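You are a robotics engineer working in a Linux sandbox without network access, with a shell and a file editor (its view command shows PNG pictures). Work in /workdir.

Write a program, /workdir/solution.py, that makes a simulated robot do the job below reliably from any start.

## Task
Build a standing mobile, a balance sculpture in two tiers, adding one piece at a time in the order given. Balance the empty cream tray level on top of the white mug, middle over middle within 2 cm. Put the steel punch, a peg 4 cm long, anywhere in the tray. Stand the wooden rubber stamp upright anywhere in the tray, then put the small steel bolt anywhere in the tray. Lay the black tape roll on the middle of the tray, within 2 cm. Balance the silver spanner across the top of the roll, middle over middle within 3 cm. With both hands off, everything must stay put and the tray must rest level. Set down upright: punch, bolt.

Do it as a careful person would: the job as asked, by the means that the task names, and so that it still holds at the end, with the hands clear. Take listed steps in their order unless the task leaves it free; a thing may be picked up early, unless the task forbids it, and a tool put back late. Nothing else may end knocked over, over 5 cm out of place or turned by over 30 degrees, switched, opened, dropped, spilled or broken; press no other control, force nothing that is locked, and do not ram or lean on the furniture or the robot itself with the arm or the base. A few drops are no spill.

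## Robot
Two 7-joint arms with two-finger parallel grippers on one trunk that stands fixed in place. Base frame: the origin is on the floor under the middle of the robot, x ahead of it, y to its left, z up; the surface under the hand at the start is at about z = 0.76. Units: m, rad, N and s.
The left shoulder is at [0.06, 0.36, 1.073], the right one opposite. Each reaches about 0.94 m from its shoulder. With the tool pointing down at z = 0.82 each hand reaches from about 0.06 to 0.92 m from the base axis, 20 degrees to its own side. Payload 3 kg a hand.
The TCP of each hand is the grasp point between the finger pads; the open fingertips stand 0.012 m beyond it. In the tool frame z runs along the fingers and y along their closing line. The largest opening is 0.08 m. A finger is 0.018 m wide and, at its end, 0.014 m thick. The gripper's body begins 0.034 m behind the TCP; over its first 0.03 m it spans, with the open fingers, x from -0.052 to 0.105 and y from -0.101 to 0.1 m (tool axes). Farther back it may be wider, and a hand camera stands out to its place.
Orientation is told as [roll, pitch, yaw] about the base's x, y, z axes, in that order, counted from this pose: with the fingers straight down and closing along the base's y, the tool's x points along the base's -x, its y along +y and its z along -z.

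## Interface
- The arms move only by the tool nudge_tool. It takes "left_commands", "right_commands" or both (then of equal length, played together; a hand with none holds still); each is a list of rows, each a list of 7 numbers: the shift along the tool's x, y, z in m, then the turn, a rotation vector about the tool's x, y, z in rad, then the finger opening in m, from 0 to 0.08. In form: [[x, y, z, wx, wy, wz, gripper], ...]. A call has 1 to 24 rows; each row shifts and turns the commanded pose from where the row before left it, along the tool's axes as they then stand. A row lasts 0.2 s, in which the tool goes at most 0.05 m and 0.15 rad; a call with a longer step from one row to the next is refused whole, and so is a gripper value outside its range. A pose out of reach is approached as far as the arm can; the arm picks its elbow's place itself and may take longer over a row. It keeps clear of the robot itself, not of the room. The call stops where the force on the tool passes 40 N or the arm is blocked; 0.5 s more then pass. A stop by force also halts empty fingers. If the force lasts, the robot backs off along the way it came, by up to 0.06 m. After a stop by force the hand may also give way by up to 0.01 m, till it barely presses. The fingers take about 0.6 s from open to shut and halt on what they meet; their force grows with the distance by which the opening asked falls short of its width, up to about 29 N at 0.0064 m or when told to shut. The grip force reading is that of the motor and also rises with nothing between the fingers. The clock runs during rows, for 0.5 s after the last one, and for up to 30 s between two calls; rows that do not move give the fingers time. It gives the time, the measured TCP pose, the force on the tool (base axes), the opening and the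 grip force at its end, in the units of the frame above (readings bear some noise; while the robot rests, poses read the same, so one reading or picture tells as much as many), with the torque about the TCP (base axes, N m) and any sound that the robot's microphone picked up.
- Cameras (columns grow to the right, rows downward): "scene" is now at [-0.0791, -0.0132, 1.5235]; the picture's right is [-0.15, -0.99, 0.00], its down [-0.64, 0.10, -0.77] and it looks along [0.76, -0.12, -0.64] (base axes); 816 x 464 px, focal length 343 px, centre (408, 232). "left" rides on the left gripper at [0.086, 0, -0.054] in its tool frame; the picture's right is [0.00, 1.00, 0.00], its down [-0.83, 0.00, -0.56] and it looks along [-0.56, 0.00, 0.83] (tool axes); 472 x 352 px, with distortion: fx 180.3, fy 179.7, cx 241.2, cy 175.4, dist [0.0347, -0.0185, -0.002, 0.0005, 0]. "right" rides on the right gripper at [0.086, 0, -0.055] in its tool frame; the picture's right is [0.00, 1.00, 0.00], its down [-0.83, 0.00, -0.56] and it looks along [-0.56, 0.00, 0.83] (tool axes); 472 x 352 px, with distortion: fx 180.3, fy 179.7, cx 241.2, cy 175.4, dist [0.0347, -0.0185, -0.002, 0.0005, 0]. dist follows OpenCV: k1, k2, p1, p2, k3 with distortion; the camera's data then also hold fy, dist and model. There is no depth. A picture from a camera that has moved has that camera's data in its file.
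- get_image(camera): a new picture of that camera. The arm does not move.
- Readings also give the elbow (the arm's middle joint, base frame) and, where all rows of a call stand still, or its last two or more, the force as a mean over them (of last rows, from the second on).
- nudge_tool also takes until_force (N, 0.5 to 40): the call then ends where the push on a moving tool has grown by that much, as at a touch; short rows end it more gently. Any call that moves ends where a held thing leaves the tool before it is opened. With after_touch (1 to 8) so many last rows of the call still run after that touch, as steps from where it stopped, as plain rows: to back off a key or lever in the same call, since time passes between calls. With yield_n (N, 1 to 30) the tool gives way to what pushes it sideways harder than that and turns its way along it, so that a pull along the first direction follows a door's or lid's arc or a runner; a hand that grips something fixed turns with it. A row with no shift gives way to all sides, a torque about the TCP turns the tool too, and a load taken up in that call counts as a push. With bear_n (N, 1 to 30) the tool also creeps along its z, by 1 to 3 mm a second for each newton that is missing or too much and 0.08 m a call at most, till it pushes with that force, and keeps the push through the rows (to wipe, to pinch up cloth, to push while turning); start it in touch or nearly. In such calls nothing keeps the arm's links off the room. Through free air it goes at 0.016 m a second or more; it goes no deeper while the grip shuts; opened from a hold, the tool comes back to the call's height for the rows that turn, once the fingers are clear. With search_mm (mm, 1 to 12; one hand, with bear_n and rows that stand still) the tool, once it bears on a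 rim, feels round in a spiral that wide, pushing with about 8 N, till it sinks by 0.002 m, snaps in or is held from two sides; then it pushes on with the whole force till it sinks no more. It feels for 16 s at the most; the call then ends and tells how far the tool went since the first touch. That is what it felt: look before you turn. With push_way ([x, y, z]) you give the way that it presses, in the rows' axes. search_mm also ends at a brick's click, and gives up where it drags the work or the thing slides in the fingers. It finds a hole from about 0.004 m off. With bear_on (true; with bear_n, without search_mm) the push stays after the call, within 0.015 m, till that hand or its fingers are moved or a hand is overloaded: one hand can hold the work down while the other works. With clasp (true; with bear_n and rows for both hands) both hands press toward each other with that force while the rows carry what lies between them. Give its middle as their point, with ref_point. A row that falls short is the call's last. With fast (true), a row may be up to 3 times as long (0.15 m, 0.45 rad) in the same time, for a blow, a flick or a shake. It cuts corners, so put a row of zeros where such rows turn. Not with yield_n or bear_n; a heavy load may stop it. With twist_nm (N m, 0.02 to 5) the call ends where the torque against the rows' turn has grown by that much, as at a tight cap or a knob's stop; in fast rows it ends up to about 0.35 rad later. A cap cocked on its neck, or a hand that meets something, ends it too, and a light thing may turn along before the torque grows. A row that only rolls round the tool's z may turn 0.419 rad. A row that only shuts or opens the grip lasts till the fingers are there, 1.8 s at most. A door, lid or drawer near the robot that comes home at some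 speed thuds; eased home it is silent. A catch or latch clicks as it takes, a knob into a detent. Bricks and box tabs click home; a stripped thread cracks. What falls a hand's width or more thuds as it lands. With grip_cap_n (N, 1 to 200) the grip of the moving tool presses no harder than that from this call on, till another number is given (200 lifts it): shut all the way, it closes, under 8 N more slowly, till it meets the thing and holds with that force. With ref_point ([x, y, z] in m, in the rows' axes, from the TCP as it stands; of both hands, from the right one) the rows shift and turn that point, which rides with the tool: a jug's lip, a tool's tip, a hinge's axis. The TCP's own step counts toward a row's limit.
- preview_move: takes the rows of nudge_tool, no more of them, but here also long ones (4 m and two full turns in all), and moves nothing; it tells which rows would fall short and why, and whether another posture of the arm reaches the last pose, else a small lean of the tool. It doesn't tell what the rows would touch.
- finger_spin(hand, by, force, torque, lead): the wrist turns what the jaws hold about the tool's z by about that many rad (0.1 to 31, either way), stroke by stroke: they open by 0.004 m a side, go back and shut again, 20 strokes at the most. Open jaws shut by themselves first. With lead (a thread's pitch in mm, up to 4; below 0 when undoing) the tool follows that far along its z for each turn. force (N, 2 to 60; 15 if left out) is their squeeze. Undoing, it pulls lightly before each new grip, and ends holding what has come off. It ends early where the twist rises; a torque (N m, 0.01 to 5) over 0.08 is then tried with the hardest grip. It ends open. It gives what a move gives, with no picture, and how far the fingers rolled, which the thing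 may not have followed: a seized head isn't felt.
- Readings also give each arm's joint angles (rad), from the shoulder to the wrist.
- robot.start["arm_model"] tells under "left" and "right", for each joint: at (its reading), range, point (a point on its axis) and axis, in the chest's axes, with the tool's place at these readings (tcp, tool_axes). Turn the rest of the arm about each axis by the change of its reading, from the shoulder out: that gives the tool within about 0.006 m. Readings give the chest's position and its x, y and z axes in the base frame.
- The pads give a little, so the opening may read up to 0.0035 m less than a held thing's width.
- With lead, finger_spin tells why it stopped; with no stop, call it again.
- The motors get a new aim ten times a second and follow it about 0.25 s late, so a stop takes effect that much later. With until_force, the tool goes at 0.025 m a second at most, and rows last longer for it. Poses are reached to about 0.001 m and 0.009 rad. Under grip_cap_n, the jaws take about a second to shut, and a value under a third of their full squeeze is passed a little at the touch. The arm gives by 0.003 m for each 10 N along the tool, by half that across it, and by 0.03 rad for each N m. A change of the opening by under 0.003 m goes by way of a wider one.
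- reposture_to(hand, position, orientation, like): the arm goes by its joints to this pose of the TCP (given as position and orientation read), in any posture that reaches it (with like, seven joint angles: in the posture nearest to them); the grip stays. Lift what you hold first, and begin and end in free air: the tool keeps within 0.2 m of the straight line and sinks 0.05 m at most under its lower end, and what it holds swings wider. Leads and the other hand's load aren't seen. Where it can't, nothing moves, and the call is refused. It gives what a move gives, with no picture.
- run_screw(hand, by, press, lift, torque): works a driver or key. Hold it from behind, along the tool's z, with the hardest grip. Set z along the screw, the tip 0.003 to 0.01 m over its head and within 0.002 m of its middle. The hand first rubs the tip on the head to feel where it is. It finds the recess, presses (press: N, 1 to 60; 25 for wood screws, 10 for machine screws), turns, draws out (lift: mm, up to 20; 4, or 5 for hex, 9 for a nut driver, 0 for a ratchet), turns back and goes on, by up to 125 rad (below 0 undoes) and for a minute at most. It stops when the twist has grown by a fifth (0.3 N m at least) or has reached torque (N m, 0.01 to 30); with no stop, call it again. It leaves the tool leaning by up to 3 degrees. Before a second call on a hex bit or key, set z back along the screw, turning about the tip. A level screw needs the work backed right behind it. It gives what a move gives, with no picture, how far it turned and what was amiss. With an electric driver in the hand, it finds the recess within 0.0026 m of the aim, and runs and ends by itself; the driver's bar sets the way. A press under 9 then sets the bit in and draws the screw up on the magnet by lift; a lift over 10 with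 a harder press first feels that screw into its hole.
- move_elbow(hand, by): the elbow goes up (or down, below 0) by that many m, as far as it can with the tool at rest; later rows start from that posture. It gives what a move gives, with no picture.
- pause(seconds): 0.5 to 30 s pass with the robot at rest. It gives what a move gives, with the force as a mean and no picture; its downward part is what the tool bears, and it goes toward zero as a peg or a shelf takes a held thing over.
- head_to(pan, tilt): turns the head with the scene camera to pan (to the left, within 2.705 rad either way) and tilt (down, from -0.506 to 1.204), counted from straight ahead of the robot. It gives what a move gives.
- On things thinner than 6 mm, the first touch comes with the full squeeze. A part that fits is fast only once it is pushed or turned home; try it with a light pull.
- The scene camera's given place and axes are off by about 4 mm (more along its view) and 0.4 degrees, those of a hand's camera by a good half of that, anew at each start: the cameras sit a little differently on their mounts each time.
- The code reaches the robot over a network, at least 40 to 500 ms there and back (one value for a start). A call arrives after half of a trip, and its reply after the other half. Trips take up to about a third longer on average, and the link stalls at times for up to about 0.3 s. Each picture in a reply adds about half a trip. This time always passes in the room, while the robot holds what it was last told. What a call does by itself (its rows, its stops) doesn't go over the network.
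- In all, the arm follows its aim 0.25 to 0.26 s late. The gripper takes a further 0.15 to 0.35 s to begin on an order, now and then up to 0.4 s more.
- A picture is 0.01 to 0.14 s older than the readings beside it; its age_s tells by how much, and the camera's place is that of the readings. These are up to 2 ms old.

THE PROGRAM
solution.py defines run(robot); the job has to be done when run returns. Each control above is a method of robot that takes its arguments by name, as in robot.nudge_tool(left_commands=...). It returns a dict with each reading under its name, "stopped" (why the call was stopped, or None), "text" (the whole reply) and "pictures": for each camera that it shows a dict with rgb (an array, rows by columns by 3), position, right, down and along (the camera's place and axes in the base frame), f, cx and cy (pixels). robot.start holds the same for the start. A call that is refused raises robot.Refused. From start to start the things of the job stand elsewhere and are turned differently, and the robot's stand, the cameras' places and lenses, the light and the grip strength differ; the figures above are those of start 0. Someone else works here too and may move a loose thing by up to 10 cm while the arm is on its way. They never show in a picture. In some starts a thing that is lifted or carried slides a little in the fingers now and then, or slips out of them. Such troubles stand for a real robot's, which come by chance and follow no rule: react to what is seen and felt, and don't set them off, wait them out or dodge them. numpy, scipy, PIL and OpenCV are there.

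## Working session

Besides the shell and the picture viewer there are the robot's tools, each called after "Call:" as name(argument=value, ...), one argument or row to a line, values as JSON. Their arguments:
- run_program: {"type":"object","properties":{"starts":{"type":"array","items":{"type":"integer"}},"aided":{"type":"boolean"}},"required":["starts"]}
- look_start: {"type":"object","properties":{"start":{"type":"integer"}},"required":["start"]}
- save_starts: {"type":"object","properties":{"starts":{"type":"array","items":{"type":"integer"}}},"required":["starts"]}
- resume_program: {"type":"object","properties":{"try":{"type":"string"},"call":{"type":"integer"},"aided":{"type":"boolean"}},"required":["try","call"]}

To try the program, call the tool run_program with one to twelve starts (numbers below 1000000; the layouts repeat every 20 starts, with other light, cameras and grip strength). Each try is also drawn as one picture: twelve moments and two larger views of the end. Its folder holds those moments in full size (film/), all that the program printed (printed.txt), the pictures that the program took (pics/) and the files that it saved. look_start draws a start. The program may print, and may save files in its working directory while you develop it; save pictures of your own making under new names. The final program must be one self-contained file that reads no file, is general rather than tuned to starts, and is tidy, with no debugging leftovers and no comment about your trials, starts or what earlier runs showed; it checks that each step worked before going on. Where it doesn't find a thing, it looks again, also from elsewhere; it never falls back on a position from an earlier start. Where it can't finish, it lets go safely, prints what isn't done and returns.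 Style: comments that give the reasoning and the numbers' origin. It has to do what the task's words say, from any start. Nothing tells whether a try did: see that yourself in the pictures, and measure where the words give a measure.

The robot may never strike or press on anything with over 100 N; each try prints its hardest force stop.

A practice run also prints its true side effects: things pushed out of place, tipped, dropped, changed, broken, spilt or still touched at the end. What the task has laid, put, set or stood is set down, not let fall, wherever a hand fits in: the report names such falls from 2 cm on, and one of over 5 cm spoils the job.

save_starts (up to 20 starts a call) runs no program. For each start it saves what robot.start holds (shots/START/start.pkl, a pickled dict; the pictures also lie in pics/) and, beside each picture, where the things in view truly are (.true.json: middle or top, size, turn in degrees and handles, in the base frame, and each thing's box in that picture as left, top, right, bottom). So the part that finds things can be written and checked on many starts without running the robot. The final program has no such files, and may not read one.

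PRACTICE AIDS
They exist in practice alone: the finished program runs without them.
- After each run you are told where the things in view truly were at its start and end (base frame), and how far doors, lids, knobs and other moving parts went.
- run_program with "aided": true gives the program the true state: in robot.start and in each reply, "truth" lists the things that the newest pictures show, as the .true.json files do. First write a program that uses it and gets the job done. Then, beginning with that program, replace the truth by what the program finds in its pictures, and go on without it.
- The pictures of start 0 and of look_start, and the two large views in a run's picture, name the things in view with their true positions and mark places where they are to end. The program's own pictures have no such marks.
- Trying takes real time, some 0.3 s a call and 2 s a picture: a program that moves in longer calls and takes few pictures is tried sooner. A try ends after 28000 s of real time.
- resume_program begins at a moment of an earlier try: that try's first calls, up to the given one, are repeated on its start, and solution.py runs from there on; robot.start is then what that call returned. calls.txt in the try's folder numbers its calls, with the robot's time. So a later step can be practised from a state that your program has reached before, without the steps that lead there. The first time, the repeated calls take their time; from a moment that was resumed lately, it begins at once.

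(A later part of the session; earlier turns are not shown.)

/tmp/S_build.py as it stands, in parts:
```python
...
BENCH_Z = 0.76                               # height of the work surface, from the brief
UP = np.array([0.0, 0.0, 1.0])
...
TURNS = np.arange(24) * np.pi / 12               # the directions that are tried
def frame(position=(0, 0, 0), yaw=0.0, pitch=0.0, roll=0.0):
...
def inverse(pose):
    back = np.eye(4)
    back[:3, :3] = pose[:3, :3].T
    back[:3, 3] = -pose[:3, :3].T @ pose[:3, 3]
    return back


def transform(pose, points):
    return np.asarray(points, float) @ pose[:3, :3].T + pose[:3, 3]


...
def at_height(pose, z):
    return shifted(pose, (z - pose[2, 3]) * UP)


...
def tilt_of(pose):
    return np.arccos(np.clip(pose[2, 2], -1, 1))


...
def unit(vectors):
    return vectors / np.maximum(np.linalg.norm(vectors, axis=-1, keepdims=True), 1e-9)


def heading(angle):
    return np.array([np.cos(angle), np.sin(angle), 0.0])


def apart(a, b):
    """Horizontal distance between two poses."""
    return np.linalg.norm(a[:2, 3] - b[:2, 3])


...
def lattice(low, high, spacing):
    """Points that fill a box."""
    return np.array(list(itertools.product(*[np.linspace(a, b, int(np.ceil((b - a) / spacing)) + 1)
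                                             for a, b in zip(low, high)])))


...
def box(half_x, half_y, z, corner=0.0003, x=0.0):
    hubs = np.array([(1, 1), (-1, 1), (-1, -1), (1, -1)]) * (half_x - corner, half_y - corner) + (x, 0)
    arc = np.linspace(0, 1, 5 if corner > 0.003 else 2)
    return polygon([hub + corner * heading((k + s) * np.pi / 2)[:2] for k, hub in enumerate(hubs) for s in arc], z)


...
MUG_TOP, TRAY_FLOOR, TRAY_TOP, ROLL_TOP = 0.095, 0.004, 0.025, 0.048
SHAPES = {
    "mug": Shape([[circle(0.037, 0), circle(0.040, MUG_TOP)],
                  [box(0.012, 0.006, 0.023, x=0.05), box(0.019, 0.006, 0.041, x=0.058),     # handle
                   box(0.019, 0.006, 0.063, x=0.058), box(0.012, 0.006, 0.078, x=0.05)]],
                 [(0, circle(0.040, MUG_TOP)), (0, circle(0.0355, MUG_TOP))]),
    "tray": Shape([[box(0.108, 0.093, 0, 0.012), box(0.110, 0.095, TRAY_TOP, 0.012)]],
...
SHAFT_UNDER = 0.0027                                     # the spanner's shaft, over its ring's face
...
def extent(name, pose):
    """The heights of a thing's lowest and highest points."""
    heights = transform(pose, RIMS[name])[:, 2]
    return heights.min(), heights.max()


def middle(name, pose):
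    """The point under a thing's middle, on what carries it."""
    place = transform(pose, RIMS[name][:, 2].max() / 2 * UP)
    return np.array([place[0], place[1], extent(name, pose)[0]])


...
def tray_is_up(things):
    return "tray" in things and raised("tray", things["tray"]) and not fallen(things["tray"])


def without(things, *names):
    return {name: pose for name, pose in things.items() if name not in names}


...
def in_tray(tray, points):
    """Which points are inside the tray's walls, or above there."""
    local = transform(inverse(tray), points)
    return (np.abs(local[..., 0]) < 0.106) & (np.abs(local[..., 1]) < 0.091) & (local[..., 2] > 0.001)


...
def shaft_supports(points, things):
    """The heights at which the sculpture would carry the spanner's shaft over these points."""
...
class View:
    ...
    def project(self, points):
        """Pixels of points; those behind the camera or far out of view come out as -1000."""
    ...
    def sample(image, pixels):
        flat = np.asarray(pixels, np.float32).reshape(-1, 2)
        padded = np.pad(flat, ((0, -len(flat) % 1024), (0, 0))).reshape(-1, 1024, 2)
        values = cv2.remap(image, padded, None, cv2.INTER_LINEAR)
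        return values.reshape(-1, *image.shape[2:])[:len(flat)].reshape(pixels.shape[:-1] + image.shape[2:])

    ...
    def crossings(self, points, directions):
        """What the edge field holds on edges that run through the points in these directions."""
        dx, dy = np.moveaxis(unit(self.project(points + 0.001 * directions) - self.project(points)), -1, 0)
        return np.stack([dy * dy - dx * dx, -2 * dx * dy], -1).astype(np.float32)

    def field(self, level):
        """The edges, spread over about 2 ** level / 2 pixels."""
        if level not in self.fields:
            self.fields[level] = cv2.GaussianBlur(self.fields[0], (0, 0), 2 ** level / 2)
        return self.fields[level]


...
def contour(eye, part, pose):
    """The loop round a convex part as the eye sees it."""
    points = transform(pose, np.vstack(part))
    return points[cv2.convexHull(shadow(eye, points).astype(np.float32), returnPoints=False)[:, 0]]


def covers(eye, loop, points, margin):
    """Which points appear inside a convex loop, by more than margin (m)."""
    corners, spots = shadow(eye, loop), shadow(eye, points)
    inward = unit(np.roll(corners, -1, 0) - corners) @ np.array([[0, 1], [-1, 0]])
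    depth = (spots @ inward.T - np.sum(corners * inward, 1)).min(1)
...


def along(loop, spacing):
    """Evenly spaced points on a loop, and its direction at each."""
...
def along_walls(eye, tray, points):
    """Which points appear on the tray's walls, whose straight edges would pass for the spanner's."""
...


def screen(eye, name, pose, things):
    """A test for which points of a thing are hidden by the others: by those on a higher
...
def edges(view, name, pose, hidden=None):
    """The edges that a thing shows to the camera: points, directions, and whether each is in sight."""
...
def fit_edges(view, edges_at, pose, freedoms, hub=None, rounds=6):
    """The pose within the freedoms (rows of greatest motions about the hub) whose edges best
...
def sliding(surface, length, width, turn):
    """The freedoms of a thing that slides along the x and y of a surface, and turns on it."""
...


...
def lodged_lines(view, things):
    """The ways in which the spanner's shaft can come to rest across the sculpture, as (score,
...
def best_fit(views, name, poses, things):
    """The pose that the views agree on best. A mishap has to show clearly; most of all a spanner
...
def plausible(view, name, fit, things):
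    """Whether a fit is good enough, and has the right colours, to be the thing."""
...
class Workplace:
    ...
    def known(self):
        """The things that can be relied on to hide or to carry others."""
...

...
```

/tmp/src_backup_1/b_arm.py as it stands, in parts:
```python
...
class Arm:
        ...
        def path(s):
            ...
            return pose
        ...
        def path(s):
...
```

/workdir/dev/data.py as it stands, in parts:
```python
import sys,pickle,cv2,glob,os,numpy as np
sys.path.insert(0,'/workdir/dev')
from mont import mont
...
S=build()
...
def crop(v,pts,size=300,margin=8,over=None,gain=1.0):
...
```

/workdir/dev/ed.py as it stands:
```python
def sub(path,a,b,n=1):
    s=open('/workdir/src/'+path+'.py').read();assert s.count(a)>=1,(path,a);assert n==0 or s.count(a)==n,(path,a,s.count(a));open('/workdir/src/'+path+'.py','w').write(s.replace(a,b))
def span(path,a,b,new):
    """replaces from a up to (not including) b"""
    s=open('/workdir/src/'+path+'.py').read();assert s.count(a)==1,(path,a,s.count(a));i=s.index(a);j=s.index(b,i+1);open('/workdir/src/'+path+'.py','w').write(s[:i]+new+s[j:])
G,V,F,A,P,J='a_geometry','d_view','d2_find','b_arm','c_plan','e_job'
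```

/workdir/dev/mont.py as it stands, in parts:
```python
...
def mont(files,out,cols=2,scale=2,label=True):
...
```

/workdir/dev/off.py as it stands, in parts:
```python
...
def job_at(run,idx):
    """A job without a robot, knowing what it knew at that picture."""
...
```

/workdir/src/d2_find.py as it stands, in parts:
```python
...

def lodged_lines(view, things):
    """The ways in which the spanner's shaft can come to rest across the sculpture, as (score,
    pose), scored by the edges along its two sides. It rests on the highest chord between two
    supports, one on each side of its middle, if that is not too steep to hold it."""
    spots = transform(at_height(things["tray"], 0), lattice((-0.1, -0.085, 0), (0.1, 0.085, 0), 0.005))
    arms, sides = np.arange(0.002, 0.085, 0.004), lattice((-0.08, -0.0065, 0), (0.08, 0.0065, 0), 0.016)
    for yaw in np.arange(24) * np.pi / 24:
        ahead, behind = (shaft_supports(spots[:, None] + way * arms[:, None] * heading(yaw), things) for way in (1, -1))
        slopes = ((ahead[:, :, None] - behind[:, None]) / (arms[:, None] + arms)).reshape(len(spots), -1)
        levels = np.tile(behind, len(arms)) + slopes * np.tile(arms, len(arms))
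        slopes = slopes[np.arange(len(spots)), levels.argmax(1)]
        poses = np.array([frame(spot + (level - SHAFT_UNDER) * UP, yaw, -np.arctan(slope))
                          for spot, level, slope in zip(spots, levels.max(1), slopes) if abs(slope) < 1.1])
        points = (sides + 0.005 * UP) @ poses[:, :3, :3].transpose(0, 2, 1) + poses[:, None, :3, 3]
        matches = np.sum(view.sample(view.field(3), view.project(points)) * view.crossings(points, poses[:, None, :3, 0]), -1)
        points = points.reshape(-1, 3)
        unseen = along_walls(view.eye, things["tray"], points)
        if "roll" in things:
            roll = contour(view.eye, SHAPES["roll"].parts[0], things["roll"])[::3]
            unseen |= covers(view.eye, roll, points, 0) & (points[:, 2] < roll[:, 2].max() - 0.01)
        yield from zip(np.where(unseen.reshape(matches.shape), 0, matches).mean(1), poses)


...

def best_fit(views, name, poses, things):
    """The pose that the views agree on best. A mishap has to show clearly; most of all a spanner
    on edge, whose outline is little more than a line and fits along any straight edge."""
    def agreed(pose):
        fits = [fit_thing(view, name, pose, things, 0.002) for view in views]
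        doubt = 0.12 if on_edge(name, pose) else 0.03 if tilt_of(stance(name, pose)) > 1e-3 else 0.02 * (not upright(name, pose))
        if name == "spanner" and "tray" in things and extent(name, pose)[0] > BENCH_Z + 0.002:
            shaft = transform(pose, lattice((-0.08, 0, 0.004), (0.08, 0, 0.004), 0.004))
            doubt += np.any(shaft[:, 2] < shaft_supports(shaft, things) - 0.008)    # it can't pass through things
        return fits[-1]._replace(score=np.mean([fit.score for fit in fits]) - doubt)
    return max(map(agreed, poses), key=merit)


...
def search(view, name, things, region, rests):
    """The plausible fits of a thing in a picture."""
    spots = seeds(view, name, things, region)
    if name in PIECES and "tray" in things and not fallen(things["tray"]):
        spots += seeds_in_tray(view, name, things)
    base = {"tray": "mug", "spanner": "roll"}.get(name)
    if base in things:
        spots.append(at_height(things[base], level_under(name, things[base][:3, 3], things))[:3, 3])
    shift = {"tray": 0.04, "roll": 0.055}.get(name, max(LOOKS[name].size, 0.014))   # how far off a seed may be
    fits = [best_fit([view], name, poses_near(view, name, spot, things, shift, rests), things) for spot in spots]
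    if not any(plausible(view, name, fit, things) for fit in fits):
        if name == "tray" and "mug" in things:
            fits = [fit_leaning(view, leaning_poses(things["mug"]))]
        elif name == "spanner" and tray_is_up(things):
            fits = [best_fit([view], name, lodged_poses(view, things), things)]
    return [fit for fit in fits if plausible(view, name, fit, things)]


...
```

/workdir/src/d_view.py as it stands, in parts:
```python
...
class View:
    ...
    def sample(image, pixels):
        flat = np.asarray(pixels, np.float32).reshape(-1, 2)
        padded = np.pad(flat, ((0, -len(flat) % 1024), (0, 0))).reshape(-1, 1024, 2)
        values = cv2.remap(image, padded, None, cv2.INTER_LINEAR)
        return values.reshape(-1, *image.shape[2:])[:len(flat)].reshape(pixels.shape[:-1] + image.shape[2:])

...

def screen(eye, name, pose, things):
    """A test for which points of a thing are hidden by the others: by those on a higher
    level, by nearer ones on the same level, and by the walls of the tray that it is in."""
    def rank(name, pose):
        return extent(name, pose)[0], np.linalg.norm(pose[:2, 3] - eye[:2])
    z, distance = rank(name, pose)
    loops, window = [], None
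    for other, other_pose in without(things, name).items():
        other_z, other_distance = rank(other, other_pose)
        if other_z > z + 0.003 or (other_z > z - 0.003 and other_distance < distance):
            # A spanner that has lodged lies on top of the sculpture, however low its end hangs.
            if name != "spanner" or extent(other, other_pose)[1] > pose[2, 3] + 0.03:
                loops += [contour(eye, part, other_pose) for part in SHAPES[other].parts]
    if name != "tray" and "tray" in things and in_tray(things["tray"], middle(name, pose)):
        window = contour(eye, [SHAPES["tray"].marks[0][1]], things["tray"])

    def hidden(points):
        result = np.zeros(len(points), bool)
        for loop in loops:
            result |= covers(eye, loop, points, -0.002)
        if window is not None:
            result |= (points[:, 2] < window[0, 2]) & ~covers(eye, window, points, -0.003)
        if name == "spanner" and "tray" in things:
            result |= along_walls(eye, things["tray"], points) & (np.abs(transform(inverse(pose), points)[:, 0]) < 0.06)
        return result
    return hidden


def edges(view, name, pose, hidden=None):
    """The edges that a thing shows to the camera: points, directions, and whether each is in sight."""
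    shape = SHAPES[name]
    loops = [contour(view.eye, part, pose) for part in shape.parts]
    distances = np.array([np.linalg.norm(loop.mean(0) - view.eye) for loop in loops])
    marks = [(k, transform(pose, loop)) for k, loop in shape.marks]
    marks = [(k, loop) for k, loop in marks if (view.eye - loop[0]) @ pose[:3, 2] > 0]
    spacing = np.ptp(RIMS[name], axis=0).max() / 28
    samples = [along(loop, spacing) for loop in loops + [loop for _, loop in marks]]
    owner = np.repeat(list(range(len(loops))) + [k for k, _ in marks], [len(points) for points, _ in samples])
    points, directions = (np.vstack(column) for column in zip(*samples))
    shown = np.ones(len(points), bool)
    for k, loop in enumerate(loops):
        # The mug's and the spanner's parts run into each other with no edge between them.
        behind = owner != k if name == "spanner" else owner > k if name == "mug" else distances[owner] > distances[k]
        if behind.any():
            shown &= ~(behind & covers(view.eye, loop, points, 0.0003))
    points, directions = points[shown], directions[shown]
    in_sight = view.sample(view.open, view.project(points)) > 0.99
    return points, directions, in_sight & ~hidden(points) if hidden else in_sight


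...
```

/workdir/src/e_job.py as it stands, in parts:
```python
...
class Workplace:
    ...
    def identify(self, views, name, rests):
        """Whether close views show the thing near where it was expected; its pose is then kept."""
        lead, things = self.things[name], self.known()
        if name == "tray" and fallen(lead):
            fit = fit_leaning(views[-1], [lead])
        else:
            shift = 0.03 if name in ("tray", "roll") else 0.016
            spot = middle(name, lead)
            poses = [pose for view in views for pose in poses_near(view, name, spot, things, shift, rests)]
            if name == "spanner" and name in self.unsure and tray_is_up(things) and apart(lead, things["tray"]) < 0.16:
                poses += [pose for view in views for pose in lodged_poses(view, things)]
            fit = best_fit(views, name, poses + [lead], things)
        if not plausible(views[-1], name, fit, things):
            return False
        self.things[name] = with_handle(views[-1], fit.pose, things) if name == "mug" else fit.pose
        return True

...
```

View /workdir/view/m.png

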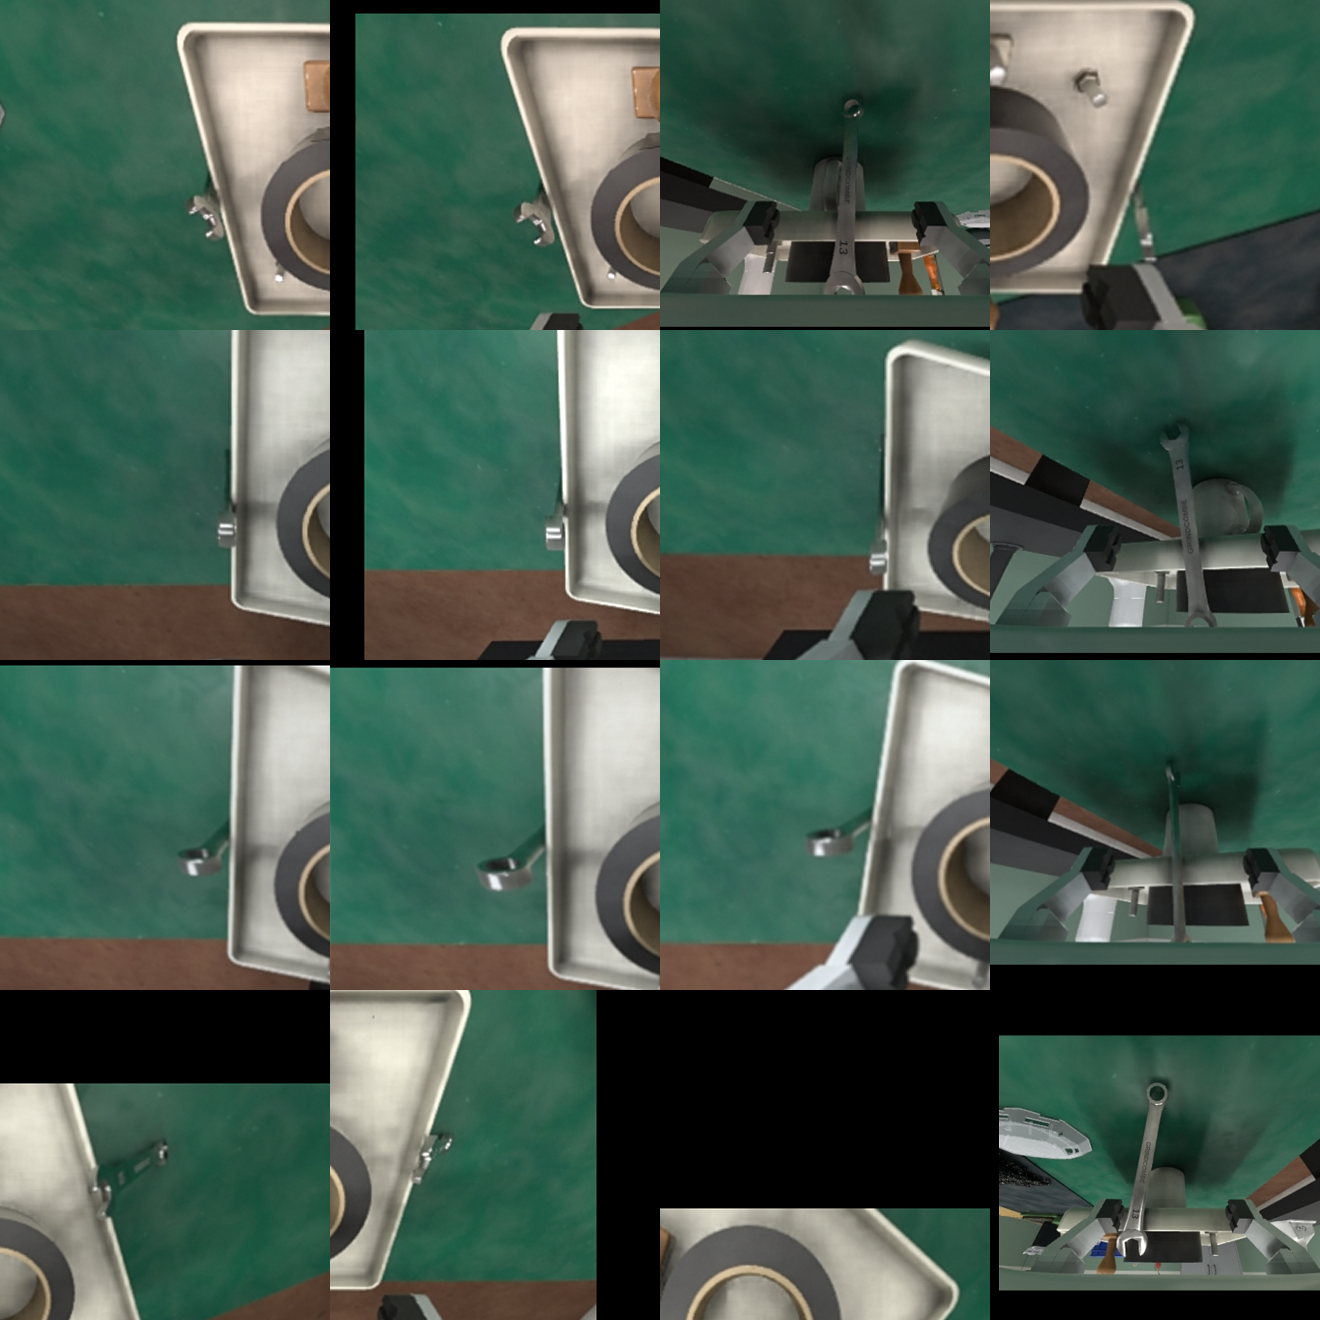

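```bash
cd /workdir/dev; cp -r ../src /tmp/src_backup_5; cat > /tmp/e8.py <<'E'
import sys;sys.path.insert(0,'/workdir/dev')
from ed import *
sub(V,'''np.pad(flat, ((0, -len(flat) % 1024), (0, 0)))''','''np.pad(flat, ((0, 1024 - len(flat) % 1024), (0, 0)))''')
span(V,'def screen(','def edges(','''def screen(eye, name, pose, things):
    """A test for which points of a thing are hidden: those that appear within another thing and
    are under it or behind it, and those behind the walls of the tray that the thing is in."""
    others = [(other, other_pose, [contour(eye, part, other_pose) for part in SHAPES[other].parts])
              for other, other_pose in without(things, name).items()]
    window = None
    if name != "tray" and "tray" in things and in_tray(things["tray"], middle(name, pose)):
        window = contour(eye, [SHAPES["tray"].marks[0][1]], things["tray"])

    def hidden(points):
        result, distances = np.zeros(len(points), bool), np.linalg.norm((points - eye)[:, :2], axis=1)
        for other, other_pose, loops in others:
            low, high = extent(other, other_pose)
            behind = (distances > np.linalg.norm((other_pose[:3, 3] - eye)[:2])) & (other != "tray")
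            beyond = points[:, 2] < np.where(behind, high, low) - 0.002
            for loop in loops if beyond.any() else ():
                result |= beyond & covers(eye, loop, points, -0.002)
        if window is not None:
            result |= (points[:, 2] < window[0, 2]) & ~covers(eye, window, points, -0.003)
        if name == "spanner" and "tray" in things:
            result |= along_walls(eye, things["tray"], points) & (np.abs(transform(inverse(pose), points)[:, 0]) < 0.06)
        return result
    return hidden


''')
span(F,'def lodged_lines(','def best_fit(','''def lying_lines(things):
    """The poses in which the spanner can lie across the sculpture. It rests on the highest chord
    between two supports, one on each side of its middle, if that is not too steep to hold it."""
    spots = transform(at_height(things["tray"], 0), lattice((-0.1, -0.085, 0), (0.1, 0.085, 0), 0.005))
    arms = np.arange(0.002, 0.085, 0.004)
    for yaw in TURNS / 2:
        ahead, behind = (shaft_supports(spots[:, None] + way * arms[:, None] * heading(yaw), things) for way in (1, -1))
        slopes = ((ahead[:, :, None] - behind[:, None]) / (arms[:, None] + arms)).reshape(len(spots), -1)
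        levels = np.tile(behind, len(arms)) + slopes * np.tile(arms, len(arms))
        for spot, level, slope in zip(spots, levels.max(1), slopes[np.arange(len(spots)), levels.argmax(1)]):
            if abs(slope) < 1.1:
                yield frame(spot + (level - SHAFT_UNDER) * UP, yaw, -np.arctan(slope))


def standing_line(touch, outward, offset):
    """The spanner with one end on the bench, leaning on this point of the tray's wall. offset:
    of that end from under the point, outward and along the wall."""
    across = np.cross(UP, outward)
    foot = touch * [1, 1, 0] + offset[0] * outward + offset[1] * across + (BENCH_Z + 0.002) * UP
    x = unit(touch - foot)
    y = unit(across - x * (across @ x))
    pose = frame(foot + 0.085 * x)
    pose[:3, :3] = np.transpose([x, y, np.cross(x, y)])
    return pose @ frame(-0.0042 * UP)


def wall_points(tray):
    """Points just outside the tray's rim, each with the way outward."""
    points, directions = along(transform(tray, box(0.114, 0.099, TRAY_TOP, 0.016)), 0.007)
    return zip(points, np.cross(directions, UP))


def standing_lines(tray, near):
    """The poses in which a spanner that fell off the sculpture near some place can stand on the
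    bench: it is longer than the tray is high."""
    for touch, outward in wall_points(tray):
        if np.linalg.norm((touch - near)[:2]) < 0.14:
            yield from (standing_line(touch, outward, offset) for offset in lattice((-0.03, -0.05), (0.12, 0.05), 0.008))


def likeliest_lines(views, lines, things, count):
    """Some distinct ones of the spanner's poses that have edges along the two sides of its shaft."""
    lines, sides = np.array(list(lines)).reshape(-1, 4, 4), lattice((-0.08, -0.0065, 0.005), (0.08, 0.0065, 0.005), 0.016)
    scores = np.zeros(len(lines))
    for view, first in itertools.product(views, range(0, len(lines), 2000)):
        poses = lines[first:first + 2000]
        points = sides @ poses[:, :3, :3].transpose(0, 2, 1) + poses[:, None, :3, 3]
        matches = np.sum(view.sample(view.field(3), view.project(points)) * view.crossings(points, poses[:, None, :3, 0]), -1)
        points = points.reshape(-1, 3)
        unseen = along_walls(view.eye, things["tray"], points)
        for name, ceiling in (("tray", 0.0), ("roll", ROLL_TOP - 0.01)):
            if name in things:
                loop = contour(view.eye, SHAPES[name].parts[0], things[name])
                unseen |= covers(view.eye, loop, points, 0) & (points[:, 2] < things[name][2, 3] + ceiling)
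        scores[first:first + 2000] += np.where(unseen.reshape(matches.shape), 0, matches).mean(1)
    chosen = []
    for line in lines[np.argsort(-scores)[:400]]:
        if all(np.abs(transform(line, sides) - transform(other, sides)).max() > 0.015 for other in chosen):
            chosen.append(line)
    return chosen[:count]


def lodged_poses(views, things, near):
    """The best fitting poses of a spanner that has fallen on the sculpture or against it."""
    options = [(line, roll) for line in likeliest_lines(views, lying_lines(things), things, 8) for roll in (0, np.pi)]
    options += [(line, roll) for line in likeliest_lines(views, standing_lines(things["tray"], near), things, 5)
                for roll in TURNS[::3]]
    fits = []
    for (line, roll), end in itertools.product(options, (0, np.pi)):
        pose = line @ frame(0.0042 * UP, end, roll=roll) @ frame(-0.0042 * UP)
        freedoms = sliding(line, 0.02 if tilt_of(line) < 0.8 else 0.004, 0.006, 0.08) + [(0, 0, 0, *0.12 * line[:3, 1])]
        for view in views:
            hidden = screen(view.eye, "spanner", pose, things)
            fit = fit_edges(view, lambda pose: edges(view, "spanner", pose, hidden), pose, freedoms)
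            pose, freedoms = fit.pose, 0.5 * np.array(freedoms)
        fits.append(fit)
    return [fit.pose for fit in sorted(fits, key=merit)[-8:]]


''')
sub(F,'''            fits = [best_fit([view], name, lodged_poses(view, things), things)]''','''            fits = [best_fit([view], name, lodged_poses([view], things, view.eye), things)]''')
sub(J,'''            if name == "spanner" and name in self.unsure and tray_is_up(things) and apart(lead, things["tray"]) < 0.16:
                poses += [pose for view in views for pose in lodged_poses(view, things)]
''','''            if name == "spanner" and name in self.unsure and tray_is_up(things) and apart(lead, things["tray"]) < 0.2:
                poses += lodged_poses(views, things, spot)
''')
E
python /tmp/e8.py; cat > lo2.py <<'E'
from off import *
import time
ims=[]
for a in sys.argv[1:]:
    run,idx=a.split(':');idx=[int(i) for i in idx.split(',')]
    job=job_at(run,idx[0]);L=job.L;V=[view(L[i]) for i in idx];job.unsure={'spanner'};K=job.known()
    k=max(i for i,e in enumerate(L[:idx[0]]) if e['tag'].startswith('noted'));t=[t for t in L[k]['truth'] if t['name']=='spanner'][0];c=np.array(t['centre']);t0=time.time()
    P=S.lodged_poses(V,K,c);f=S.best_fit(V,'spanner',P,K);p=f.pose
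    print(a,'%.0f s'%(time.time()-t0),'err',np.round((S.transform(p,0.0042*S.UP)-c)*1000),'tilt',round(np.degrees(S.tilt_of(p))),t['tilt'],'elev',round(np.degrees(np.arcsin(p[2,0]))),'score %.2f seen %.2f'%f[:2],S.plausible(V[-1],'spanner',f,K))
    for v in V:
        pts,d,ok=S.edges(v,'spanner',p,S.screen(v.eye,'spanner',p,K))
        ims.append(crop(v,S.lattice(c-0.06,c+0.06,0.06),300,0,over=[((0,0,255),v.project(pts[ok])),((255,0,0),v.project(pts[~ok]))]))
mont(ims,'/workdir/view/m.png',5,1.0)
E
export OMP_NUM_THREADS=1; python lo2.py 018_start40:135 018_start40:135,137 018_start45:61 018_start45:59,61 018_start46:161,163 018_start47:112 018_start47:121,112
```

```text
018_start40:135 15 s err [-59. -20.  53.] tilt 26 75 elev 26 score 0.35 seen 0.76 False
018_start40:135,137 28 s err [-124.  -83.   65.] tilt 174 75 elev 6 score 0.19 seen 0.89 False
018_start45:61 18 s err [1. 0. 2.] tilt 71 70 elev -70 score 0.59 seen 0.83 True
018_start45:59,61 32 s err [ 4.  8. -6.] tilt 110 70 elev 60 score 0.22 seen 0.82 False
018_start46:161,163 32 s err [-1. -7.  2.] tilt 94 90 elev -83 score 0.46 seen 0.81 False
018_start47:112 18 s err [-185.   22.  -13.] tilt 47 54 elev -42 score 0.50 seen 1.00 False
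018_start47:121,112 29 s err [-180.   28.   -8.] tilt 132 54 elev -45 score 0.32 seen 0.97 False
```

View /workdir/view/m.png

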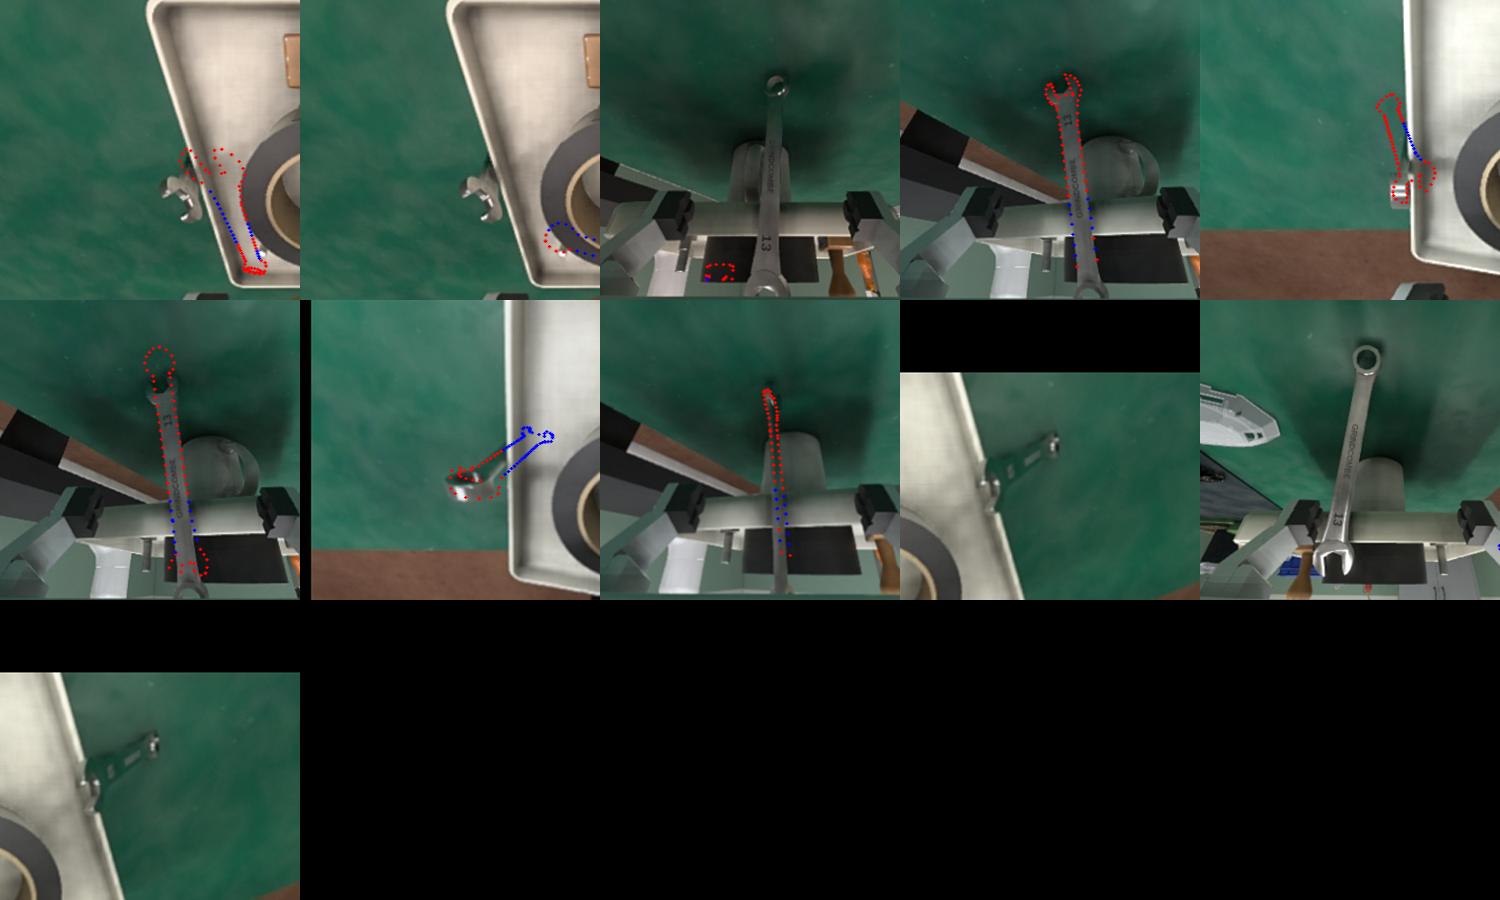

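```bash
cd /workdir; ls; wc -l src/*.py; cat build.sh
```

```text
__pycache__
build.sh
dev
pics
runs
shots
solution.py
src
start0
view
   298 src/a_geometry.py
   231 src/b_arm.py
   300 src/c_plan.py
   296 src/d2_find.py
   296 src/d_view.py
   637 src/e_job.py
   245 src/e_job0.py
    83 src/x_aided.py
    73 src/y_inject.py
  2459 total
#!/bin/bash
# build.sh [extra parts...]: concatenates the sources into solution.py
cd /workdir; cat src/a_geometry.py src/d_view.py src/d2_find.py src/b_arm.py src/c_plan.py src/e_job.py "$@" > solution.py; python -m py_compile solution.py; python -m pyflakes solution.py 2>/dev/null | head
```

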